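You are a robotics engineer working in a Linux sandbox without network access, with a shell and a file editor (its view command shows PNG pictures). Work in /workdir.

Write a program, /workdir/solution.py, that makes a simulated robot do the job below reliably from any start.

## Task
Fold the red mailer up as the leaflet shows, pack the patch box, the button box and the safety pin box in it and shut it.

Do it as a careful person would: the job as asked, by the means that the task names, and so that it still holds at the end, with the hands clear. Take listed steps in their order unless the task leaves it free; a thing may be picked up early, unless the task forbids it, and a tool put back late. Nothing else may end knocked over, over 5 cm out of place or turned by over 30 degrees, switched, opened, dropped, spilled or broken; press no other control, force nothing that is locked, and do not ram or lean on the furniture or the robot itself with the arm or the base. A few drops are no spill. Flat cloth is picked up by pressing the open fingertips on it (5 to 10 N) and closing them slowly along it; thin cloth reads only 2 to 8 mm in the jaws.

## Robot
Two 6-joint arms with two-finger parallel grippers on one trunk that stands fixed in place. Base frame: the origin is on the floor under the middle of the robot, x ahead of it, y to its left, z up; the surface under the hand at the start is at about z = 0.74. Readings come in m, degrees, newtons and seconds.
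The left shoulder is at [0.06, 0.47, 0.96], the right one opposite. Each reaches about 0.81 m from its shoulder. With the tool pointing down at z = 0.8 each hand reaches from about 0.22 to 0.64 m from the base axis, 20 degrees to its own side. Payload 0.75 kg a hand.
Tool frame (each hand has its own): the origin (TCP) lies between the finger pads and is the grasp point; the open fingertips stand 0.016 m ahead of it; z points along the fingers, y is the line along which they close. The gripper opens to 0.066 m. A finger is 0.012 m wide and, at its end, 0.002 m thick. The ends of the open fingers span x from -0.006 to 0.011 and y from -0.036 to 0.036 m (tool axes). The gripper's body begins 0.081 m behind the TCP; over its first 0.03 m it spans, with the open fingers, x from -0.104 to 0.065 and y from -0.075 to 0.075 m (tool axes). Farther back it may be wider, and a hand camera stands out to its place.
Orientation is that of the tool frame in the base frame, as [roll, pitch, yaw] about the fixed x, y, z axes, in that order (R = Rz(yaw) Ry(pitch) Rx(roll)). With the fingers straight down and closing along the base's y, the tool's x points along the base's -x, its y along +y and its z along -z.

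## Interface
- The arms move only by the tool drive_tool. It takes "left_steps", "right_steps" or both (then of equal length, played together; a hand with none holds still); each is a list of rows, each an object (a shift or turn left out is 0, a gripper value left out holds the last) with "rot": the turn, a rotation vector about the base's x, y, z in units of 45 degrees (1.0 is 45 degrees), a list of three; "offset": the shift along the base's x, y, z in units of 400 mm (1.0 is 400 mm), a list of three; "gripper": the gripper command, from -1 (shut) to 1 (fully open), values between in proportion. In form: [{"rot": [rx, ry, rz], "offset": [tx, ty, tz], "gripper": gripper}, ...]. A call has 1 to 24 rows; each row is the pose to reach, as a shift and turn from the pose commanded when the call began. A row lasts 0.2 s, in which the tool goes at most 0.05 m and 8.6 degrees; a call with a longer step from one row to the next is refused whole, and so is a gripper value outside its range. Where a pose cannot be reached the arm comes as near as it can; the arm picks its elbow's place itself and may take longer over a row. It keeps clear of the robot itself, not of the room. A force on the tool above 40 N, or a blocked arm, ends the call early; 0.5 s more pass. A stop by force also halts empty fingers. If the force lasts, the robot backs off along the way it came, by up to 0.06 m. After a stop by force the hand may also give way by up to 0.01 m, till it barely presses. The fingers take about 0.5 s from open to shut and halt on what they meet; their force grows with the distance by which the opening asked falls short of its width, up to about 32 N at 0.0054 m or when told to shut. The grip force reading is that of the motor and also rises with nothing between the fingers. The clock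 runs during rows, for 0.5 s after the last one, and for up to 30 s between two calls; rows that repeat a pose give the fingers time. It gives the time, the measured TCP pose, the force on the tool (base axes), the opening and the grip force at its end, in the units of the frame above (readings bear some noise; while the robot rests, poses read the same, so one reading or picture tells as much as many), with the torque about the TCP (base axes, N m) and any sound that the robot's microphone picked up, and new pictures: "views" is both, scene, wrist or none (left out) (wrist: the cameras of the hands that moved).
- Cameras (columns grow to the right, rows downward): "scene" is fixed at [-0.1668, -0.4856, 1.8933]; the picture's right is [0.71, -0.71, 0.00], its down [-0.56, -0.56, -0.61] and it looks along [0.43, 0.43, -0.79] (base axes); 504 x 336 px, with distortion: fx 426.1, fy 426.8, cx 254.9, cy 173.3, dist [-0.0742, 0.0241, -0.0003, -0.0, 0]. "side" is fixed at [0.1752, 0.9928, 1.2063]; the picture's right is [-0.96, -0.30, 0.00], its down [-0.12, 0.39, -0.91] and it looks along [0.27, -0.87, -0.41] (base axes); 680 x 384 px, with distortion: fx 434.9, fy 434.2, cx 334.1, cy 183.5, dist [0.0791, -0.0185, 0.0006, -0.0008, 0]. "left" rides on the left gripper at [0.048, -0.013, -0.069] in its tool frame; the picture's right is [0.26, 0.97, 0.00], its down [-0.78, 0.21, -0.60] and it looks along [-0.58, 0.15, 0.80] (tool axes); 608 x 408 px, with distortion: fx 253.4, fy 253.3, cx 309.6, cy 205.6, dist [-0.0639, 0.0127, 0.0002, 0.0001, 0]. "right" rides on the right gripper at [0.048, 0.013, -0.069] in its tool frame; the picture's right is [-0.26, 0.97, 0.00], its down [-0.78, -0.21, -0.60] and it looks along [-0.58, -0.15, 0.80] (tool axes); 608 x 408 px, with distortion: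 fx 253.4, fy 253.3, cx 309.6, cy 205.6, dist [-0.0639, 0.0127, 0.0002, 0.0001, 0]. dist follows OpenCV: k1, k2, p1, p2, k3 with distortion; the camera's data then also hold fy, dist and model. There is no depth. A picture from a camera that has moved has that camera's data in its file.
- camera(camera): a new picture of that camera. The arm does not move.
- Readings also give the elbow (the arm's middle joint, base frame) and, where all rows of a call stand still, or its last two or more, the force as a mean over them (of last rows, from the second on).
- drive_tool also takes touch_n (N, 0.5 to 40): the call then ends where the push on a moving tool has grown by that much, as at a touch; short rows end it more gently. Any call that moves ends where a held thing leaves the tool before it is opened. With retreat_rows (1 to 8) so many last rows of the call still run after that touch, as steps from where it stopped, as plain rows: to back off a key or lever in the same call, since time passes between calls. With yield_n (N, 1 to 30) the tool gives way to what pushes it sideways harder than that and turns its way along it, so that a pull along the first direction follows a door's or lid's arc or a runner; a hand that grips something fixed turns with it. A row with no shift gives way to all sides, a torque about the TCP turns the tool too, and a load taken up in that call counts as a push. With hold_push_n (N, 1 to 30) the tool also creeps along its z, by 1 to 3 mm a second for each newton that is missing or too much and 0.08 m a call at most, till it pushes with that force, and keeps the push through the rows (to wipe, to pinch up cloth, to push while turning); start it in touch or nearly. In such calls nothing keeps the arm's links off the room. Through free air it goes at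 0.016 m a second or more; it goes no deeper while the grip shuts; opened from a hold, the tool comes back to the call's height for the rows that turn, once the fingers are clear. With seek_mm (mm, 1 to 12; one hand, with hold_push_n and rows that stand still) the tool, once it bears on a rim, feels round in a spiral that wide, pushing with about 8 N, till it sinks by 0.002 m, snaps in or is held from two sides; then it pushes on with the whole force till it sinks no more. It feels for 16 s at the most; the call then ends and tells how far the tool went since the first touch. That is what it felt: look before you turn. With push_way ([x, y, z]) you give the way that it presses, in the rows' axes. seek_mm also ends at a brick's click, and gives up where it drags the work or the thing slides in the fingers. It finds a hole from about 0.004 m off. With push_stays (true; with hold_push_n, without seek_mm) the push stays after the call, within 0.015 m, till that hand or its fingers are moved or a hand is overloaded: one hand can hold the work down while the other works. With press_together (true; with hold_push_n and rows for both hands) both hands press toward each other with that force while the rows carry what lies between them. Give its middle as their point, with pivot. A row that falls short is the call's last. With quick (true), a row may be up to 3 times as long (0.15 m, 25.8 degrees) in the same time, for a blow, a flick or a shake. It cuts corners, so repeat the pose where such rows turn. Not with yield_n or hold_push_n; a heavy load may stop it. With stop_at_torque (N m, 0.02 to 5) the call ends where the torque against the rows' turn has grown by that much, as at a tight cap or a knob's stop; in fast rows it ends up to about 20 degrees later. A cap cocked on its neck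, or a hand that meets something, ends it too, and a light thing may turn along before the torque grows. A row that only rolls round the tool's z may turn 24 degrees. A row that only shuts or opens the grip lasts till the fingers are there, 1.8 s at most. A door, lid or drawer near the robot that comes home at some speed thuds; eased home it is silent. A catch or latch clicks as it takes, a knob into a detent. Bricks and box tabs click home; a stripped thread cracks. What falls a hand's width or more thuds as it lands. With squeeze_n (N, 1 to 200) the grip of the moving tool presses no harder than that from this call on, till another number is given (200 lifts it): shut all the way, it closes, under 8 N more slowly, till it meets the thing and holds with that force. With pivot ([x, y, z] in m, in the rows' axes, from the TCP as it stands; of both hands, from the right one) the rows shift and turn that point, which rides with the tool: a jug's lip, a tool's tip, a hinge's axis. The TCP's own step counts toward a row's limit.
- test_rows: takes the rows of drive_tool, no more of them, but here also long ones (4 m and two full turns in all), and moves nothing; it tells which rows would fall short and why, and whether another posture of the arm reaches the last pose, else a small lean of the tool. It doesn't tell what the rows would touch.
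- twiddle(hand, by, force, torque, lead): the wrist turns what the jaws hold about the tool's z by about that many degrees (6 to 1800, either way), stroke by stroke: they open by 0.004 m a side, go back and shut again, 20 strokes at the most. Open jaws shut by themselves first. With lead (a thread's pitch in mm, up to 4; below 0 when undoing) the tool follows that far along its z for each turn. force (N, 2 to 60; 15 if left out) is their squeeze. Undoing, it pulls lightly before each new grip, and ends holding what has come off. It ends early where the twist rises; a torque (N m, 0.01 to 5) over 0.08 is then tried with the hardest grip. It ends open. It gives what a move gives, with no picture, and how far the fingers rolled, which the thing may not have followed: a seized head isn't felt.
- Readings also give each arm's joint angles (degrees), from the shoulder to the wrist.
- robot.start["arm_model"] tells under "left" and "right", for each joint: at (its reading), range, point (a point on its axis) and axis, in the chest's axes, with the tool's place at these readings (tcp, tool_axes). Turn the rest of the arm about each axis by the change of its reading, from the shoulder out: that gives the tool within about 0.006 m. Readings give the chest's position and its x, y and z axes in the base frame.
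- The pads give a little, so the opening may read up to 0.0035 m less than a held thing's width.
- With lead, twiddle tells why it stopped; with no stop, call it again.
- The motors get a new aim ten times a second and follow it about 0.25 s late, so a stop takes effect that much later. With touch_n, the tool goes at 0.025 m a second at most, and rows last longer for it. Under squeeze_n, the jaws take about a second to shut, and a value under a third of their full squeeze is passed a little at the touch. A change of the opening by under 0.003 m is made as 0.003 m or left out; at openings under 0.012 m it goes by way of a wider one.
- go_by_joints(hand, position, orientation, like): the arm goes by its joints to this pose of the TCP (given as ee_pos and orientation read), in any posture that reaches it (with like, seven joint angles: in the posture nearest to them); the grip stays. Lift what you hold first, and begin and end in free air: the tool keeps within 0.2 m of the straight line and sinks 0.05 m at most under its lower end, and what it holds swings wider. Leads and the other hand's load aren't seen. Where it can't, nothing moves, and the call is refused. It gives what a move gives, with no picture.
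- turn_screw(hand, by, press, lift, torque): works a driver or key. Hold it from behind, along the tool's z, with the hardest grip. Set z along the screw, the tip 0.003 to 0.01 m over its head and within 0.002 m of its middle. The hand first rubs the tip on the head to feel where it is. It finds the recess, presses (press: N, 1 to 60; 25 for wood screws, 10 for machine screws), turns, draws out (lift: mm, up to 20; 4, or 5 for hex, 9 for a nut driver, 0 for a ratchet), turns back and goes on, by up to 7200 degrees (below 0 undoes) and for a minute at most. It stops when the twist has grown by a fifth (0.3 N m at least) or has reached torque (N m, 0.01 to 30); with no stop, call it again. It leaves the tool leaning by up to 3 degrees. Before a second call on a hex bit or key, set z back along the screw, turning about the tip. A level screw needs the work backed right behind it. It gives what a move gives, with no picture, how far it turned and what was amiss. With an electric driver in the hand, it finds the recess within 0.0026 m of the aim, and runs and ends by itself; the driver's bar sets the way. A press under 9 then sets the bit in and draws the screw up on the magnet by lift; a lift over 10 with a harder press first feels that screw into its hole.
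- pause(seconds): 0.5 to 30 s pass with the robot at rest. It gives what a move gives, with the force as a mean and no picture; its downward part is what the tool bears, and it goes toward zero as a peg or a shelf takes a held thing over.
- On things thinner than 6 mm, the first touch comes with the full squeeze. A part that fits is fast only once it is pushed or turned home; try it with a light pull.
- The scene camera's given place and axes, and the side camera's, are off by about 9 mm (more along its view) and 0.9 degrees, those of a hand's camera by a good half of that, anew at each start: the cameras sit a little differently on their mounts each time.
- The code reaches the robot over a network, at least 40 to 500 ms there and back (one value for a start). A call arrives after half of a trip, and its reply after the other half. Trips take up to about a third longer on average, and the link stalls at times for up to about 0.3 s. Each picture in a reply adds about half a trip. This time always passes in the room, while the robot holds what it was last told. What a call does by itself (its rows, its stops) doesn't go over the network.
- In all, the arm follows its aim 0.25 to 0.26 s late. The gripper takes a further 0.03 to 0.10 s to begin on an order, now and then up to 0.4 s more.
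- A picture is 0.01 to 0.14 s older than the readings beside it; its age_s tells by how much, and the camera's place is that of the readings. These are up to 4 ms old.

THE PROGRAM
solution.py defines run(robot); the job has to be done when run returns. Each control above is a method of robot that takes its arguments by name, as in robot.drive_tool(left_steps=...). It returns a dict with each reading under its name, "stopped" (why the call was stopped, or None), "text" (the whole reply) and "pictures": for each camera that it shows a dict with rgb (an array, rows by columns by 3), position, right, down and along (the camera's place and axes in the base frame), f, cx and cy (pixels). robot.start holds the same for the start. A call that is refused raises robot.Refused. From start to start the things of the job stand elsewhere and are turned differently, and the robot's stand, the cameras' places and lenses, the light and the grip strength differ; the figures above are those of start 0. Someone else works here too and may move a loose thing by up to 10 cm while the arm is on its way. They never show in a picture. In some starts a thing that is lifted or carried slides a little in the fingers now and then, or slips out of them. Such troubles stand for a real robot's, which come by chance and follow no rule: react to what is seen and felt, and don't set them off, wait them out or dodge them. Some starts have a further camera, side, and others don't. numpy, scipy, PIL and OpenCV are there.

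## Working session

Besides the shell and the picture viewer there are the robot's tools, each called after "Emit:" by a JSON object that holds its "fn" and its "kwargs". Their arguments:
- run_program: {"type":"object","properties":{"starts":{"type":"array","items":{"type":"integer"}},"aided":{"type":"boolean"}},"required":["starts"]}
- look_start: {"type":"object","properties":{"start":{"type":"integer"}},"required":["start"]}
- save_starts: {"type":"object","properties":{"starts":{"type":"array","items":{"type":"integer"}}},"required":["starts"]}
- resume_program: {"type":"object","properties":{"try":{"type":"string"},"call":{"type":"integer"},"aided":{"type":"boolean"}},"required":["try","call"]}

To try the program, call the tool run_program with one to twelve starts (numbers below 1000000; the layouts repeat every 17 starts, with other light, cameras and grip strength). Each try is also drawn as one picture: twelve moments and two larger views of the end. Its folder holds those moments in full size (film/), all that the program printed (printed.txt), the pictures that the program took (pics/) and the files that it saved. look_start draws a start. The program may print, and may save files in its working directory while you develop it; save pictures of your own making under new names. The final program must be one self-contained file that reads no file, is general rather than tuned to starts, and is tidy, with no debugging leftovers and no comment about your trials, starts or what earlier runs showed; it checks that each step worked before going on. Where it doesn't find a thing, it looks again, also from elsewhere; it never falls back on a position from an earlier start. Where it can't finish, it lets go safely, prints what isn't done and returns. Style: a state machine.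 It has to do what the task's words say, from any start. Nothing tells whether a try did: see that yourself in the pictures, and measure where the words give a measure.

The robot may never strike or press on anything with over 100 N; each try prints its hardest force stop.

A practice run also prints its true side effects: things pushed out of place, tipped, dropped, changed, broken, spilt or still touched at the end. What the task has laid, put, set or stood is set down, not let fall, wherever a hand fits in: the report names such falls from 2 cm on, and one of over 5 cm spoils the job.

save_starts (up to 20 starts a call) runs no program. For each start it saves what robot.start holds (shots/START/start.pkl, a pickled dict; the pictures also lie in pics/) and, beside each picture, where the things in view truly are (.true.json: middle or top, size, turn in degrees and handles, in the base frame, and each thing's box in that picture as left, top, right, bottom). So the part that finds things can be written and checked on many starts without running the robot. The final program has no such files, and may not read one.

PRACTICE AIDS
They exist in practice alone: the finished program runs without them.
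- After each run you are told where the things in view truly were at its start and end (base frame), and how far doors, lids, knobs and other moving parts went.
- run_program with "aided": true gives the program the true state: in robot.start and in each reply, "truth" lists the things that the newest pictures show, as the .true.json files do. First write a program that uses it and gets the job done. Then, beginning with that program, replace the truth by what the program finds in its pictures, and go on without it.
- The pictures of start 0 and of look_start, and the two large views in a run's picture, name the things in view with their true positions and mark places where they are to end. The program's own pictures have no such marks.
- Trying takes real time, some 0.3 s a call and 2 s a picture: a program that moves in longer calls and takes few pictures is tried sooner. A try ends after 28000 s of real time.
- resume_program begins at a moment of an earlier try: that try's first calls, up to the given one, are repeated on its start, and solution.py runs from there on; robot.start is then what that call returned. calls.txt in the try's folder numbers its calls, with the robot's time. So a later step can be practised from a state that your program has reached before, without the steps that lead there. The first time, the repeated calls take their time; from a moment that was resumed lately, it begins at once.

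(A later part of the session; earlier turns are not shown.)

```bash
cd /workdir; cat runs/061_start3/out.txt | cut -c1-190
```

```text
[0] t=0 #0 find the blank
   sights [2, 8, 5] fingers [8, 5] miss 0.38 (0.415 0.360 7) err -2.6 -0.4 -0.4 [ 0.5 -0.1  0.3 -0.7 -0.1  0.1] [-0.3 -0.1  0.4  0.3  1.2  1. ]
[50] t=63 #1 find the boxes
    pat (0.439 -0.030 -79) err [-4. -1.  1.  0.]; but (0.320 -0.012 78) err [-4.  1.  1.  1.]; saf (0.526 -0.012 77) err [-3. -1. -0. -1.]
[62] t=75 #2 set the button box aside
   [72] width 44.9
   [76] width 44.9
    pat (0.439 -0.030 -79) err [-4. -1.  1.  0.]; but (0.510 -0.273 -0) err [-4. -1. -1. -0.]; saf (0.526 -0.012 77) err [-3. -1. -0. -1.]
[84] t=118 #3 set the patch box aside
   [91] width 50.8
   [95] width 50.8
    pat (0.541 -0.204 0) err [-4. -1.  0.  0.]; but (0.510 -0.273 -0) err [-4. -1. -1. -0.]; saf (0.526 -0.012 77) err [-3. -1. -0. -1.]
[105] t=152 #4 set the safety pin box aside
   [116] width 39.1
   [120] width 39.1
    pat (0.541 -0.204 0) err [-4. -1.  0.  0.]; but (0.510 -0.273 -0) err [-4. -1. -1. -0.]; saf (0.593 -0.272 -0) err [-3. -2. -1. -0.]
[128] t=187 #5 slide the blank
   [133] survey (0.415 0.360 7) err -2.8 -0.1 -0.5 h514/643 v0.8 
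   [144] survey (0.436 0.209 39) err -2.9 1.5 -0.2 h542/653 v1.0 
   [149] survey (0.436 0.209 39) err -2.8 1.5 -0.2 h518/646 v0.8 
   [162] survey (0.437 0.190 38) err -2.7 1.6 -0.2 h541/656 v1.0 
   [167] survey (0.437 0.190 38) err -2.6 1.6 -0.2 h517/643 v0.8 
   [177] survey (0.432 0.182 33) err -2.7 1.7 -0.3 h539/650 v1.0 
[177] t=260 #6 measure the blank
   sights [4, 12, 13] fingers [12, 12] miss 0.41 (0.432 0.182 33) err -2.7 0.9 -0.4 [ 0.5 -0.1  0.2 -0.7 -0.1  0.1] [-0.3 -0.   0.3  0.4  1.4  1. ]
[221] t=314 #7 lift the wing
   [234] survey (0.432 0.182 33) err -2.1 1.0 -0.3 h353/453 v0.9 
   [240] width 60.1
   [242] width 60.1
[245] t=361 #8 fold the back wall
   [254] width 3.2
   [264] survey (0.425 0.179 35) err -4.0 1.8 0.4 h333/722 v1.0 back=95/0 lid=7/10
[264] t=428 #9 lift the front edge
   [268] survey (0.423 0.179 35) err -2.6 0.5 -0.1 h286/556 v1.3 back=95/84 lid=7/10
   [274] width 61.1
   [276] width 60.5
[279] t=460 #10 fold the front wall
   [283] width 2.9
   [291] survey (0.424 0.178 36) err -0.2 0.4 -1.0 h411/789 v1.1 front=89/90 back=95/83 lid=8/10 rfe=-13/-19
[291] t=500 #11 shift the tray
   [296] width 2.1
   [303] survey (0.383 0.011 1) err -3.8 -1.1 -0.2 h392/750 v1.2 front=89/88 back=95/82 lid=8/11
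[303] t=525 #12 fold the left front ear
   [318] survey (0.382 0.010 1) err -3.8 -1.6 -0.3 h346/775 v1.4 front=82/82 back=94/82 lid=9/11 lfe=88/89
[318] t=560 #13 fold the left back ear
   [327] survey (0.383 0.010 1) err -3.8 -2.0 -0.3 h380/841 v1.4 front=82/82 back=93/77 lid=9/13 lbe=92/90
[327] t=583 #14 fold the right front ear
   [343] survey (0.382 0.010 0) err -3.6 1.3 0.1 h287/760 v1.3 front=81/80 back=91/77 lid=8/13 rfe=86/89
[343] t=622 #15 fold the right back ear
   [352] survey (0.384 0.011 1) err -3.4 1.2 -0.2 h312/791 v1.3 front=81/80 back=88/78 lid=8/15 rbe=90/89
[352] t=646 #16 lean the lid back
   [354] width 1.9
   [362] survey (0.383 0.011 1) err -4.2 -0.6 -1.0 h449/797 v1.0 front=81/80 back=84/84 lid=-13/-12
[362] t=668 #17 right the front wall
   [370] survey (0.382 0.011 0) err -3.4 -1.0 -0.1 h417/802 v1.0 front=92/91 back=84/84 lid=-13/-12
[370] t=680 #18 raise the right wall
   [376] survey (0.382 0.011 0) err -3.1 -1.5 -0.4 h682/1152 v0.7 front=91/91 back=84/84 lid=-14/-12
   [384] unsettled [ 2.4 -1.   0.4]
   [392] width 1.9
   [394] width 1.9
   [401] survey (0.384 0.014 1) err -3.4 -1.4 -0.4 h586/1080 v0.8 front=85/85 back=82/81 lid=-14/-12 ro=46/45 ri=1/1
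[401] t=740 #19 roll the right wall
   [409] survey (0.384 0.014 1) err -3.4 -2.0 -0.2 h320/689 v1.0 front=88/85 back=87/87 lid=-12/-12
   [414] width 8.4
   [417] heard: click, click
   [422] survey (0.383 0.014 1) err -2.8 -1.2 -0.3 h330/596 v1.2 front=87/88 back=88/87 lid=-13/-12 ro=90/90 rt=79/80 ri=99/99
[422] t=780 #20 lock the right wall
   [430] survey (0.383 0.014 1) err -2.9 -0.6 -0.2 h369/752 v1.1 front=89/88 back=88/87 lid=-14/-13 ro=89/90 rt=90/90 ri=90/89
[430] t=794 #21 raise the left wall
   [436] survey (0.384 0.013 1) err -2.9 -1.3 -0.3 h656/1126 v0.7 front=89/88 back=88/87 lid=-14/-13
   [451] width 1.9
   [453] width 1.9
   [460] survey (0.383 0.011 1) err -3.2 -0.8 -0.2 h563/1074 v0.7 front=88/87 back=88/88 lid=-14/-13 lo=46/46 li=2/1
[460] t=853 #22 roll the left wall
   [468] width 8.2
   [470] heard: click, click
   [475] survey (0.382 0.009 1) err -3.9 -0.8 -0.5 h406/557 v0.9 front=89/89 back=89/88 lid=-13/-13 lo=90/90 lt=80/80 li=100/99
[475] t=884 #23 lock the left wall
   [483] survey (0.382 0.009 1) err -3.6 -2.5 -0.2 h384/728 v1.2 front=89/89 back=89/89 lid=-13/-13 lo=86/90 lt=90/91 li=90/88
[483] t=899 #24 press the right wall home
   [502] survey (0.382 0.008 1) err -3.2 -1.1 -0.2 h344/725 v1.0 front=90/89 back=89/89 lid=-13/-13 ro=89/90 rt=90/90 ri=90/90
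[502] t=935 #25 pack the patch box
   [517] width 50.8
   [524] width 50.8
   [537] survey (0.382 0.007 1) err -3.5 -2.3 -0.3 h501/867 v0.7 front=89/89 back=89/89 lid=-12/-13
    pat (0.380 0.024 1) err [-4. -1.  0.  0.]; but (0.510 -0.273 -0) err [-4. -1. -1. -0.]; saf (0.593 -0.272 -0) err [-3. -2. -1. -0.]
[539] t=989 #26 stow the patch box
   [551] survey (0.382 0.007 1) err -3.0 -1.5 -0.2 h271/742 v0.8 front=89/89 back=90/89 lid=-14/-13
    pat (0.381 0.056 0) err [-4.  0.  0.  0.]; but (0.510 -0.273 -0) err [-4. -1. -1. -0.]; saf (0.593 -0.272 -0) err [-3. -2. -1. -0.]
[553] t=1009 #27 pack the button box
   [566] width 45.1
   [573] width 45.1
   [587] survey (0.382 0.007 1) err -3.7 -2.3 -0.2 h514/863 v0.7 front=89/89 back=89/89 lid=-13/-13
    pat (0.381 0.056 0) err [-4.  0.  0.  0.]; but (0.380 -0.024 1) err [-5. -0. -0. -0.]; saf (0.593 -0.272 -0) err [-3. -2. -1. -0.]
[589] t=1060 #28 stow the button box
   [603] survey (0.382 0.007 1) err -2.8 -1.4 -0.2 h276/741 v0.9 front=89/89 back=90/89 lid=-15/-13
    pat (0.381 0.056 0) err [-4.  0.  0.  0.]; but (0.382 -0.050 1) err [-4. -1. -1. -0.]; saf (0.593 -0.272 -0) err [-3. -2. -1. -0.]
[605] t=1082 #29 pack the safety pin box
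   [623] no fit safety pin box
   [626] width 39.1
   [633] width 39.1
   [647] survey (0.382 0.007 1) err -3.7 -2.3 -0.2 h504/862 v0.7 front=89/89 back=90/89 lid=-15/-13
    pat (0.381 0.056 0) err [-4. -1.  0.  0.]; but (0.382 -0.050 1) err [-4.  1. -1. -1.]; saf (0.381 -0.000 1) err [-5. -1.  1.  0.]
[649] t=1147 #30 tidy the row of boxes
   [654] survey (0.382 0.007 1) err -3.7 -2.3 -0.2 h511/860 v0.7 front=89/89 back=90/89 lid=-15/-13
    pat (0.382 0.057 -0) err [-3. -0.  1. -0.]; but (0.382 -0.053 2) err [-4. -2. -3. -0.]; saf (0.382 -0.001 1) err [-4. -2.  1.  0.]
[657] t=1155 #31 fold the tuck flap
   [664] width 1.9
   [672] survey (0.383 0.007 1) err -2.5 -0.6 -0.1 h361/657 v1.0 front=89/90 back=90/90 lid=-14/-13 tuck=59/59
[672] t=1185 #32 fold the right wing
   [681] survey (0.373 0.014 -2) err -8.7 1.0 -6.0 h297/666 v1.1 front=90/90 back=91/91 lid=-13/3 rw=-1/8
   FAILED fold the right wing front=90 back=91 tuck=59 lfe=90 lbe=90 lo=90 lt=95 li=85 rfe=90 rbe=90 rw=8 ro=90 rt=90 ri=90
   [689] survey (0.367 0.016 -8) err -3.2 -1.8 -0.2 h650/970 v0.7 front=90/90 back=93/91 lid=-13/3 rw=-1/8
   [693] survey (0.367 0.016 -8) err -3.2 -1.6 -0.3 h658/943 v0.7 front=90/90 back=94/91 lid=-12/3 rw=5/8
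[693] t=1215 #32 fold the right wing
   [707] survey (0.366 0.020 -8) err -3.4 0.2 -2.2 tilt3 h246/756 v1.4 front=88/90 back=95/90 lid=-11/-0 rw=73/86
   FAILED fold the right wing front=90 back=90 tuck=59 lfe=90 lbe=90 lo=90 lt=95 li=85 rfe=90 rbe=90 rw=86 ro=90 rt=90 ri=90
   [715] survey (0.366 0.025 -9) err -2.8 -1.9 -0.1 h632/969 v0.7 front=90/90 back=95/90 lid=-11/-0 rw=73/86
   [719] survey (0.366 0.025 -9) err -2.7 -2.0 -0.1 h803/1025 v0.7 front=89/90 back=92/90 rw=85/86
[719] t=1254 #32 fold the right wing
Stopped while trying to fold the right wing: the right hand cannot reach [ 0.4 -0.1  0.9]
   FAILED fold the right wing front=90 back=90 tuck=59 lfe=90 lbe=90 lo=90 lt=94 li=85 rfe=90 rbe=90 rw=86 ro=90 rt=90 ri=90
   [734] survey (0.366 0.025 -9) err -2.9 -2.1 -0.1 h814/1008 v0.7 front=90/90 back=92/90
   [738] survey (0.366 0.025 -9) err -3.0 -2.0 -0.2 h800/1007 v0.7 front=90/90 back=92/90 rw=85/86
[738] t=1280 #32 fold the right wing
Stopped while trying to fold the right wing: the right hand cannot reach [ 0.4 -0.1  0.9]
   FAILED fold the right wing front=90 back=90 tuck=59 lfe=90 lbe=90 lo=90 lt=94 li=85 rfe=90 rbe=90 rw=86 ro=90 rt=90 ri=90
Gave up: could not fold the right wing. Not done: fold the right wing, fold the left wing, shut the lid.
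real time 1801 s
```

```bash
cd /workdir; sed -n '/#5 slide/,$p' runs/061_start7/out.txt | cut -c1-170 | grep -v '^    pat'
```

```text
[146] t=240 #5 slide the blank
   [151] survey (0.415 0.293 5) err 0.7 0.1 -0.1 h538/624 v0.7 
   [163] survey (0.437 0.187 30) err 1.0 -0.8 -0.0 h477/634 v0.9 
   [168] survey (0.437 0.187 30) err 1.0 -0.4 -0.1 h480/628 v0.8 
   [182] survey (0.441 0.174 33) err 1.1 -0.4 -0.1 h473/639 v0.9 
   [187] survey (0.441 0.174 33) err 0.6 -0.3 -0.1 h485/629 v0.8 
   [197] survey (0.442 0.171 31) err 0.8 -0.4 -0.0 h492/640 v0.9 
[197] t=325 #6 measure the blank
   sights [4, 12, 13] fingers [12, 13] miss 0.57 (0.442 0.171 31) err 0.4 -0.7 -0.1 [ 0.  -0.1  0.1 -0.  -0.6 -0.4] [-0.3  0.1  0.1  0.1  0.3 -2. ]
[241] t=387 #7 lift the wing
   [253] survey (0.442 0.171 31) err 1.1 -0.3 -0.1 h366/443 v0.9 
   [258] width 60.6
   [260] width 60.0
[263] t=436 #8 fold the back wall
   [269] width 2.1
   [279] survey (0.437 0.170 32) err 0.3 -0.9 -0.3 h415/612 v0.9 back=84/85 lid=12/12
[279] t=496 #9 lift the front edge
   [283] survey (0.437 0.170 32) err 0.6 -1.0 -0.3 h346/492 v1.0 back=84/84 lid=13/12
   [286] width 61.5
   [288] width 60.6
[291] t=526 #10 fold the front wall
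   [295] width 7.5
   [303] survey (0.442 0.170 32) err 2.5 -1.5 -1.5 h615/823 v0.9 front=89/89 back=83/82 lid=12/12
[303] t=567 #11 shift the tray
   [308] width 2.4
   [315] survey (0.378 0.010 0) err 0.7 -0.2 0.0 h606/769 v0.8 front=88/88 back=82/81 lid=12/13
[315] t=594 #12 fold the left front ear
   [331] survey (0.378 0.010 1) err 0.4 -0.2 -0.1 h383/769 v0.9 front=85/80 back=81/81 lid=13/13 lfe=87/90
[331] t=632 #13 fold the left back ear
   [340] survey (0.378 0.010 1) err 0.6 -1.1 -0.1 h437/714 v0.9 front=81/80 back=75/75 lid=12/13 lbe=91/90
[340] t=657 #14 fold the right front ear
   [354] survey (0.378 0.010 1) err 0.6 -0.1 -0.5 h346/637 v1.0 front=80/80 back=75/75 lid=12/13 rfe=90/89
[354] t=696 #15 fold the right back ear
   [363] survey (0.378 0.010 1) err 0.6 0.2 -0.3 h410/734 v0.9 front=80/80 back=74/74 lid=12/13 rbe=94/92
[363] t=720 #16 lean the lid back
   [365] width 1.8
   [373] survey (0.377 0.010 0) err -0.1 0.1 -0.7 h451/729 v0.9 front=80/80 back=83/83 lid=-12/-11
[373] t=743 #17 right the front wall
   [381] survey (0.377 0.010 -0) err 0.4 0.0 -0.3 h543/855 v0.9 front=90/90 back=83/83 lid=-12/-11
[381] t=757 #18 raise the right wall
   [387] survey (0.377 0.010 -0) err 0.3 -0.5 -0.2 h808/1198 v0.7 front=90/90 back=83/83 lid=-12/-11
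   [397] width 2.1
   [399] width 1.8
   [406] survey (0.376 0.012 -0) err 0.1 -0.4 -0.2 h803/1130 v0.6 front=86/86 back=81/81 lid=-12/-11 ro=45/45 ri=3/1
[406] t=813 #19 roll the right wall
   [413] survey (0.377 0.013 -0) err -0.1 0.5 -0.0 h534/741 v0.8 front=86/86 back=87/87 lid=-11/-11
   [418] width 8.7
   [426] survey (0.377 0.014 0) err -0.3 0.1 -0.0 h334/585 v1.1 front=87/86 back=87/87 lid=-11/-11 ro=90/90 rt=80/69 ri=100/110
[426] t=855 #20 lock the right wall
   [437] survey (0.377 0.014 0) err 0.5 0.4 0.1 h489/774 v0.9 front=86/86 back=87/87 lid=-10/-11 ro=89/90 rt=90/69 ri=90/110
[437] t=878 #21 raise the left wall
   [443] survey (0.379 0.012 1) err 1.4 -1.0 -0.3 h783/1133 v0.7 front=86/86 back=87/87 lid=-11/-11 rt=90/69 ri=90/109
   [458] width 2.1
   [460] width 2.1
   [467] survey (0.380 0.010 0) err 0.8 -0.6 -0.1 h721/1021 v0.6 front=85/85 back=87/86 lid=-11/-10 lo=46/46 li=2/1 rt=90/70 ri=90/108
[467] t=942 #22 roll the left wall
   [479] width 8.4
   [481] heard: click, click
   [486] survey (0.380 0.007 0) err 0.1 -0.6 -0.6 h369/555 v0.8 front=87/87 back=87/86 lid=-10/-10 lo=90/90 lt=81/80 li=102/99 rt=90/70 ri=90/110
[486] t=981 #23 lock the left wall
   [498] survey (0.380 0.007 0) err 1.4 -1.3 -0.3 h413/760 v0.9 front=87/88 back=87/87 lid=-10/-10 lo=89/90 lt=90/89 li=90/91 rt=90/71 ri=90/109
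[498] t=1003 #24 press the right wall home
   [516] survey (0.380 0.007 0) err 1.2 0.2 -0.2 h475/752 v0.9 front=88/88 back=88/88 lid=-10/-10 ro=91/90 rt=90/70 ri=90/108
[516] t=1040 #25 pack the patch box
   [531] width 50.7
   [538] width 50.7
   [552] survey (0.380 0.007 -0) err 1.4 -1.8 -0.0 h442/884 v0.8 front=88/88 back=88/88 lid=-11/-10 rt=90/70 ri=90/108
[554] t=1102 #26 stow the patch box
   [566] survey (0.380 0.007 -0) err 0.6 0.0 -0.1 h328/746 v0.9 front=88/88 back=88/88 lid=-10/-10 rt=90/70 ri=90/108
   [577] survey (0.380 0.006 -0) err 0.9 0.1 -0.1 h330/747 v0.7 front=88/88 back=88/88 lid=-10/-10 rt=90/69 ri=90/107
[579] t=1138 #27 pack the button box
   [592] width 45.0
   [599] width 45.0
   [614] survey (0.380 0.006 -0) err 0.8 -0.4 -0.0 h416/879 v0.7 front=88/88 back=88/88 lid=-10/-10 rt=90/70 ri=90/107
[616] t=1196 #28 stow the button box
   [628] survey (0.380 0.006 -0) err 0.9 -0.0 -0.1 h317/745 v0.7 front=88/88 back=88/88 lid=-11/-10 rt=90/70 ri=90/106
[630] t=1218 #29 pack the safety pin box
   [649] width 39.0
   [656] width 39.0
   [667] survey (0.381 0.008 -0) err 0.5 -2.0 -0.1 h450/877 v0.7 front=89/88 back=88/88 lid=-10/-10 rt=90/70 ri=90/106
[669] t=1283 #30 tidy the row of boxes
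   [674] survey (0.381 0.008 -0) err 0.3 -2.1 -0.2 h445/878 v0.7 front=89/88 back=88/88 lid=-11/-10 rt=90/70 ri=90/106
[677] t=1293 #31 fold the tuck flap
   [684] width 1.8
   [692] survey (0.382 0.008 -0) err 1.9 0.8 0.3 h614/823 v0.9 front=88/88 back=88/88 lid=-9/-10 tuck=59/60 rt=90/66 ri=90/83
[692] t=1325 #32 fold the right wing
   [701] survey (0.383 0.011 0) err 2.4 6.6 1.3 tilt2 h598/887 v0.9 front=88/88 back=91/89 rw=90/88 rt=90/52 ri=90/66
[701] t=1345 #33 fold the left wing
   [716] survey (0.382 0.014 2) err 2.2 -0.8 0.2 h571/819 v0.9 front=88/88 back=92/90 lw=92/90 rfe=89/97 ro=90/52 rt=90/52 ri=90/66
[716] t=1378 #34 shut the lid
   [719] stopped: stopped in row 10 (left hand): the held thing left the tool; the commanded pose is now the measured one
   [729] survey (0.341 0.022 -11) err -27.4 -2.3 14.3 h137/635 v1.2 front=88/88 back=91/90 lid=74/-2 tuck=90/74 rw=90/85 ro=90/51 rt=90/48 ri=90/69
   FAILED shut the lid front=88 back=90 tuck=74 lfe=90 lbe=90 lw=90 lo=90 lt=93 li=86 rfe=88 rbe=92 rw=85 ro=51 rt=48 ri=69
   [737] survey (0.326 0.025 6) err -12.8 2.0 -2.1 h202/797 v0.9 front=90/88 back=91/90 lid=76/-2 tuck=90/74 rw=90/85 ro=90/51 rt=90/48 ri=90/69
   [741] survey (0.326 0.025 6) err -12.8 2.7 -2.4 h635/1287 v0.7 front=89/88 back=91/90 lid=-3/-2 tuck=90/74 rw=90/85 ro=90/51 rt=90/48 ri=90/69
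   [745] survey (0.326 0.025 6) err -12.7 3.0 -2.4 h662/1077 v0.7 front=89/88 back=90/90 lid=-3/-2 tuck=72/74 rw=90/85 ro=90/51 rt=90/48 ri=90/69
[745] t=1441 #34 shut the lid
   [751] stopped: stopped in row 5 (left hand): the held thing left the tool; the commanded pose is now the measured one
   [755] stopped: stopped (left hand): the force on the tool passed its limit at 40 N (the readings are from after the stop); the commanded pose is now the me
   [761] survey (0.270 0.031 -3) err -12.0 -2.7 13.7 h171/652 v1.3 front=89/89 back=89/90 lid=82/-2 tuck=90/74 rw=90/75 ro=90/51 rt=90/47 ri=90/70
   FAILED shut the lid front=89 back=90 tuck=74 lfe=90 lbe=90 lw=90 lo=90 lt=93 li=86 rfe=88 rbe=92 rw=75 ro=51 rt=47 ri=70
   [768] survey (0.258 0.031 11) err 1.0 -1.5 -0.6 h170/740 v1.1 front=90/89 back=89/90 lid=82/-2 tuck=90/74 rw=90/75 ro=90/51 rt=90/48 ri=90/70
   [771] survey (0.258 0.031 11) err 1.8 -0.7 -0.2 h392/969 v1.0 front=89/89 back=92/90 lid=-3/-2 tuck=90/74 rw=90/75 ro=90/51 rt=90/48 ri=90/70
   [774] survey (0.258 0.031 11) err 1.9 -0.7 -0.3 h426/958 v1.0 front=89/89 back=92/90 lid=-4/-2 tuck=73/74 rw=90/75 ro=90/51 rt=90/48 ri=90/70
[774] t=1504 #34 shut the lid
   [783] stopped: stopped in row 7 (left hand): the force on the tool passed its limit at 47 N (the readings are from after the stop); the commanded pose is n
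   [783] left hand out of reach, approached as far as the arm can: row 6 (row 6: the arm would meet the robot's body; short by 0.013 m and 3.0 degrees)
Stopped while trying to shut the lid: stopped in row 7 (left hand): the force on the tool passed its limit at 47 N (the readings are from after the stop); the commanded p
   FAILED shut the lid front=90 back=91 tuck=73 lfe=90 lbe=90 lw=90 lo=90 lt=93 li=86 rfe=89 rbe=92 rw=83 ro=52 rt=45 ri=73
   [792] survey (0.261 0.039 10) err 1.4 -0.7 0.1 h435/990 v0.9 front=89/90 back=94/91 lid=-3/2 rw=90/83 ro=90/52 rt=90/45 ri=90/73
   [795] survey (0.261 0.039 10) err 1.2 -0.5 -0.0 h444/991 v0.9 front=90/90 back=93/91 lid=-1/2 rw=90/83 ro=90/52 rt=90/45 ri=90/73
   [798] survey (0.261 0.039 10) err 1.5 -0.6 -0.1 h449/989 v1.0 front=90/90 back=93/91 tuck=74/73 rw=90/83 ro=90/52 rt=90/45 ri=90/73
[798] t=1550 #34 shut the lid
   [805] stopped: stopped in row 7 (left hand): the force on the tool passed its limit at 48 N (the readings are from after the stop); the commanded pose is n
   [805] left hand out of reach, approached as far as the arm can: row 6 (row 6: the arm would meet the robot's body; short by 0.01 m and 2.0 degrees)
Stopped while trying to shut the lid: stopped in row 7 (left hand): the force on the tool passed its limit at 48 N (the readings are from after the stop); the commanded p
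   FAILED shut the lid front=90 back=91 tuck=74 lfe=90 lbe=90 lw=90 lo=90 lt=93 li=87 rfe=89 rbe=92 rw=79 ro=52 rt=43 ri=74
Gave up: could not shut the lid. Not done: shut the lid.
real time 2174 s
```

```bash
cd /workdir; sed -n '/#5 slide/,$p' runs/061_start16/out.txt | cut -c1-170 | grep -v '^    pat'
```

```text
[150] t=212 #5 slide the blank
   [155] survey (0.410 0.291 -6) err -2.7 -0.5 0.1 h508/640 v0.8 
   [166] survey (0.442 0.173 27) err -2.6 1.0 -0.0 h506/649 v0.9 
[166] t=237 #6 measure the blank
   sights [4, 12, 13] fingers [12, 12] miss 0.43 (0.442 0.173 27) err -2.5 0.9 -0.1 [ 0.4  0.1 -0.1 -1.4  0.9  1.3] [ 0.5  0.1  0.3 -1.9  0.7 -2.7]
[210] t=286 #7 lift the wing
   [221] survey (0.441 0.172 27) err -1.9 1.1 -0.0 h354/443 v1.0 
   [228] width 59.7
   [230] width 59.2
[233] t=329 #8 fold the back wall
   [240] width 2.0
   [250] survey (0.437 0.170 28) err -2.8 1.8 -0.1 h401/625 v0.9 back=82/82 lid=11/8
[250] t=387 #9 lift the front edge
   [254] survey (0.437 0.170 28) err -2.4 0.7 -0.2 h329/490 v1.1 back=82/82 lid=12/12
   [261] width 58.7
   [263] width 52.0 !!
   FAILED lift the front edge back=82 lid=12 lbe=-10 rbe=-10
   [273] survey (0.438 0.172 28) err -3.0 1.1 -0.0 h484/625 v0.9 back=82/82 lid=12/12
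[273] t=426 #9 lift the front edge
   [283] survey (0.437 0.171 28) err -2.3 0.8 -0.1 h331/489 v1.1 back=82/82 lid=12/12
   [291] width 58.5
   [293] width 58.5
[296] t=467 #10 fold the front wall
   [300] width 7.8
   [308] survey (0.441 0.172 29) err 0.1 1.1 -2.1 h592/831 v0.9 front=89/89 back=82/82 lid=11/12
[308] t=506 #11 shift the tray
   [313] width 2.4
   [319] survey (0.381 0.010 1) err -3.0 0.1 -0.0 h526/737 v1.0 front=89/89 back=82/81 lid=12/12
[319] t=528 #12 fold the left front ear
   [336] survey (0.380 0.010 1) err -2.9 0.1 -0.1 h367/766 v1.1 front=88/79 back=81/81 lid=12/12 lfe=94/89
[336] t=564 #13 fold the left back ear
   [345] survey (0.380 0.009 1) err -2.8 0.0 -0.2 h439/844 v1.0 front=87/79 back=76/75 lid=12/13 lbe=91/89
[345] t=586 #14 fold the right front ear
   [362] survey (0.380 0.011 1) err -2.7 0.5 -0.2 h384/727 v1.1 front=84/79 back=75/75 lid=13/13 rfe=90/88
[362] t=626 #15 fold the right back ear
   [371] survey (0.380 0.011 1) err -2.5 0.6 -0.4 h470/808 v1.0 front=80/79 back=75/74 lid=13/13 rbe=93/92
[371] t=648 #16 lean the lid back
   [373] width 1.9
   [381] survey (0.379 0.011 0) err -3.4 0.2 -0.7 h438/717 v1.0 front=80/79 back=83/83 lid=-14/-13
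[381] t=668 #17 right the front wall
   [389] survey (0.379 0.011 -0) err -3.2 0.6 -0.2 h514/843 v1.0 front=90/89 back=83/83 lid=-14/-13
[389] t=680 #18 raise the right wall
   [395] survey (0.378 0.011 0) err -2.9 -0.1 -0.3 h797/1192 v0.7 front=90/89 back=84/83 lid=-14/-13
   [408] width 1.9
   [410] width 1.9
   [417] survey (0.377 0.014 1) err -2.9 0.2 -0.2 h746/1110 v0.6 front=86/86 back=81/81 lid=-14/-13 ro=44/45 ri=3/1
[417] t=733 #19 roll the right wall
   [427] survey (0.378 0.016 1) err -3.2 1.2 -0.0 h460/712 v0.9 front=86/86 back=87/87 lid=-13/-13
   [432] width 8.3
   [434] heard: click, click
   [439] survey (0.378 0.018 1) err -4.1 -0.1 -0.0 h361/567 v1.0 front=87/88 back=86/87 lid=-13/-13 ro=90/90 rt=80/81 ri=100/99
[439] t=770 #20 lock the right wall
   [450] survey (0.378 0.018 1) err -3.4 0.7 -0.0 h462/727 v1.0 front=89/88 back=86/87 lid=-12/-13 ro=87/90 rt=90/90 ri=90/89
[450] t=787 #21 raise the left wall
   [456] survey (0.378 0.017 1) err -3.1 -0.8 -0.2 h771/1098 v0.7 front=89/88 back=87/87 lid=-13/-13
   [467] width 2.0
   [469] width 1.9
   [476] survey (0.375 0.014 1) err -3.4 -0.3 -0.1 h735/1015 v0.6 front=88/88 back=88/88 lid=-13/-13 lo=45/45 li=2/1
[476] t=839 #22 roll the left wall
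   [485] width 8.3
   [487] heard: click, click
   [492] survey (0.375 0.011 1) err -2.8 0.4 -0.3 h379/562 v0.8 front=89/89 back=88/88 lid=-11/-12 lo=91/90 lt=82/80 li=103/99
[492] t=869 #23 lock the left wall
   [500] survey (0.375 0.011 1) err -2.7 -0.6 0.1 h413/718 v1.0 front=89/89 back=88/89 lid=-11/-12 lo=89/90 lt=90/90 li=90/89
[500] t=883 #24 press the right wall home
   [517] survey (0.374 0.012 1) err -2.9 0.4 0.1 h476/723 v1.0 front=90/89 back=88/89 lid=-11/-12 ro=88/90 rt=90/90 ri=90/89
[517] t=915 #25 pack the patch box
   [528] width 50.8
   [535] width 50.8
   [549] survey (0.374 0.012 1) err -3.1 -0.9 -0.1 h470/866 v0.8 front=90/89 back=88/89 lid=-11/-12
[551] t=962 #26 stow the patch box
   [564] survey (0.374 0.012 1) err -3.2 -0.5 -0.1 h320/746 v0.8 front=90/89 back=88/89 lid=-11/-12
[566] t=982 #27 pack the button box
   [580] width 44.9
   [587] width 44.9
   [601] survey (0.374 0.012 1) err -3.4 -0.9 -0.1 h483/865 v0.7 front=90/89 back=89/89 lid=-12/-12
[603] t=1031 #28 stow the button box
   [615] survey (0.374 0.012 1) err -4.3 -0.9 -0.2 h348/745 v1.3 front=90/89 back=88/89 lid=-11/-12
   [626] survey (0.374 0.012 1) err -4.3 -0.9 -0.2 h349/744 v1.3 front=90/89 back=88/89 lid=-11/-12
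[628] t=1060 #29 pack the safety pin box
   [640] width 38.9
   [647] width 38.9
   [658] survey (0.374 0.011 1) err -3.2 -0.3 -0.1 h480/865 v0.7 front=90/89 back=89/89 lid=-12/-12
[660] t=1104 #30 tidy the row of boxes
   [665] survey (0.374 0.011 1) err -3.2 -0.4 -0.1 h476/865 v0.7 front=90/89 back=89/89 lid=-13/-12
   [682] survey (0.374 0.011 1) err -3.2 -0.3 -0.1 h337/743 v0.7 front=90/89 back=89/89 lid=-12/-12
[685] t=1134 #31 fold the tuck flap
   [688] width 1.9
   [696] survey (0.375 0.012 1) err -2.4 0.9 0.2 h589/788 v1.0 front=90/89 back=88/89 lid=-9/-11 tuck=58/58
[696] t=1157 #32 fold the right wing
   [705] survey (0.376 0.015 2) err -2.4 3.5 1.5 tilt2 h530/806 v1.2 front=90/90 back=92/90 lid=-4/-2 rw=104/88
[705] t=1176 #33 fold the left wing
   [723] survey (0.375 0.018 3) err -2.8 0.3 0.3 h614/770 v1.0 front=90/90 back=92/91 lw=84/88 rw=104/88
   FAILED fold the left wing front=90 back=91 tuck=58 lfe=90 lbe=90 lw=88 lo=90 lt=92 li=87 rfe=90 rbe=90 rw=88 ro=90 rt=90 ri=89
   [731] survey (0.376 0.018 3) err -2.4 0.7 0.2 h879/1079 v0.7 front=90/90 back=92/91 rw=104/87
   [735] survey (0.376 0.018 3) err -2.6 0.6 0.1 h883/1081 v0.7 front=90/90 back=91/91 lw=87/88 rw=104/87
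[735] t=1218 #33 fold the left wing
   [747] survey (0.387 0.006 -4) err -2.5 -5.4 -0.0 tilt2 h620/882 v1.0 front=89/90 back=92/91 lw=88/88
[747] t=1241 #34 shut the lid
   [758] survey (0.384 0.006 -4) err -5.2 -1.8 2.1 h499/705 v1.0 front=89/90 back=91/90 lid=36/35 tuck=90/66 rw=90/114 rt=90/95 ri=90/84
   FAILED shut the lid front=90 back=90 lid=35 tuck=66 lfe=90 lbe=90 lw=88 lo=90 lt=92 li=87 rfe=90 rbe=90 rw=114 ro=90 rt=95 ri=84
   [766] survey (0.387 0.009 2) err -1.8 1.1 1.0 h661/914 v0.7 front=90/90 back=91/90 lid=33/33 tuck=90/65 ri=90/84
   [770] survey (0.387 0.009 2) err -1.8 1.2 1.0 h670/916 v0.7 front=90/90 back=91/90 lid=32/33 tuck=90/65 ri=90/84
   [774] survey (0.387 0.009 2) err -1.7 1.5 1.0 h771/967 v0.7 front=90/90 back=91/90 lid=33/33 tuck=67/65 ri=90/84
[774] t=1281 #34 shut the lid
   [789] survey (0.395 0.011 1) err 1.6 -1.1 -3.8 h453/699 v1.0 front=91/91 back=92/91 lid=54/55 tuck=90/52 ri=90/85
   FAILED shut the lid front=91 back=91 lid=55 tuck=52 lfe=90 lbe=90 lw=89 lo=90 lt=92 li=87 rfe=90 rbe=90 rw=90 ro=90 rt=95 ri=85
   [797] survey (0.400 0.011 -3) err -2.8 -0.4 0.1 h674/962 v0.7 front=90/91 back=92/91 lid=54/55 tuck=90/52 ri=90/85
   [801] survey (0.400 0.011 -3) err -2.9 -0.6 0.1 h675/959 v0.7 front=90/91 back=92/91 lid=54/55 tuck=90/52 ri=90/85
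   [805] survey (0.400 0.011 -3) err -2.8 -0.4 0.0 h806/957 v0.7 front=90/91 back=92/91 lid=54/55 tuck=53/52 ri=90/85
[805] t=1328 #34 shut the lid
   [823] survey (0.399 0.012 -3) err -2.4 -1.3 -0.0 h401/651 v1.1 front=90/91 back=92/91 lid=54/55 tuck=90/52 ri=90/85
   FAILED shut the lid front=91 back=91 lid=55 tuck=52 lfe=90 lbe=90 lw=89 lo=90 lt=92 li=87 rfe=90 rbe=90 rw=89 ro=90 rt=95 ri=85
   [831] survey (0.399 0.012 -2) err -2.4 -0.8 -0.2 h674/961 v0.7 front=90/91 back=92/91 lid=54/55 tuck=90/52 ri=90/85
   [835] survey (0.399 0.012 -2) err -2.3 -0.7 -0.2 h673/962 v0.7 front=90/91 back=92/91 lid=54/55 tuck=90/52 ri=90/85
   [839] survey (0.399 0.012 -2) err -2.2 -0.5 -0.2 h799/959 v0.7 front=90/91 back=92/91 lid=54/55 tuck=53/52 ri=90/85
[839] t=1381 #34 shut the lid
   [855] survey (0.399 0.011 -2) err -2.5 -1.0 -0.2 h406/651 v1.1 front=90/91 back=92/91 lid=55/55 tuck=90/53 ri=90/85
   FAILED shut the lid front=91 back=91 lid=55 tuck=53 lfe=90 lbe=90 lw=89 lo=90 lt=92 li=87 rfe=90 rbe=90 rw=89 ro=90 rt=95 ri=85
Gave up: could not shut the lid. Not done: shut the lid.
real time 2078 s
```

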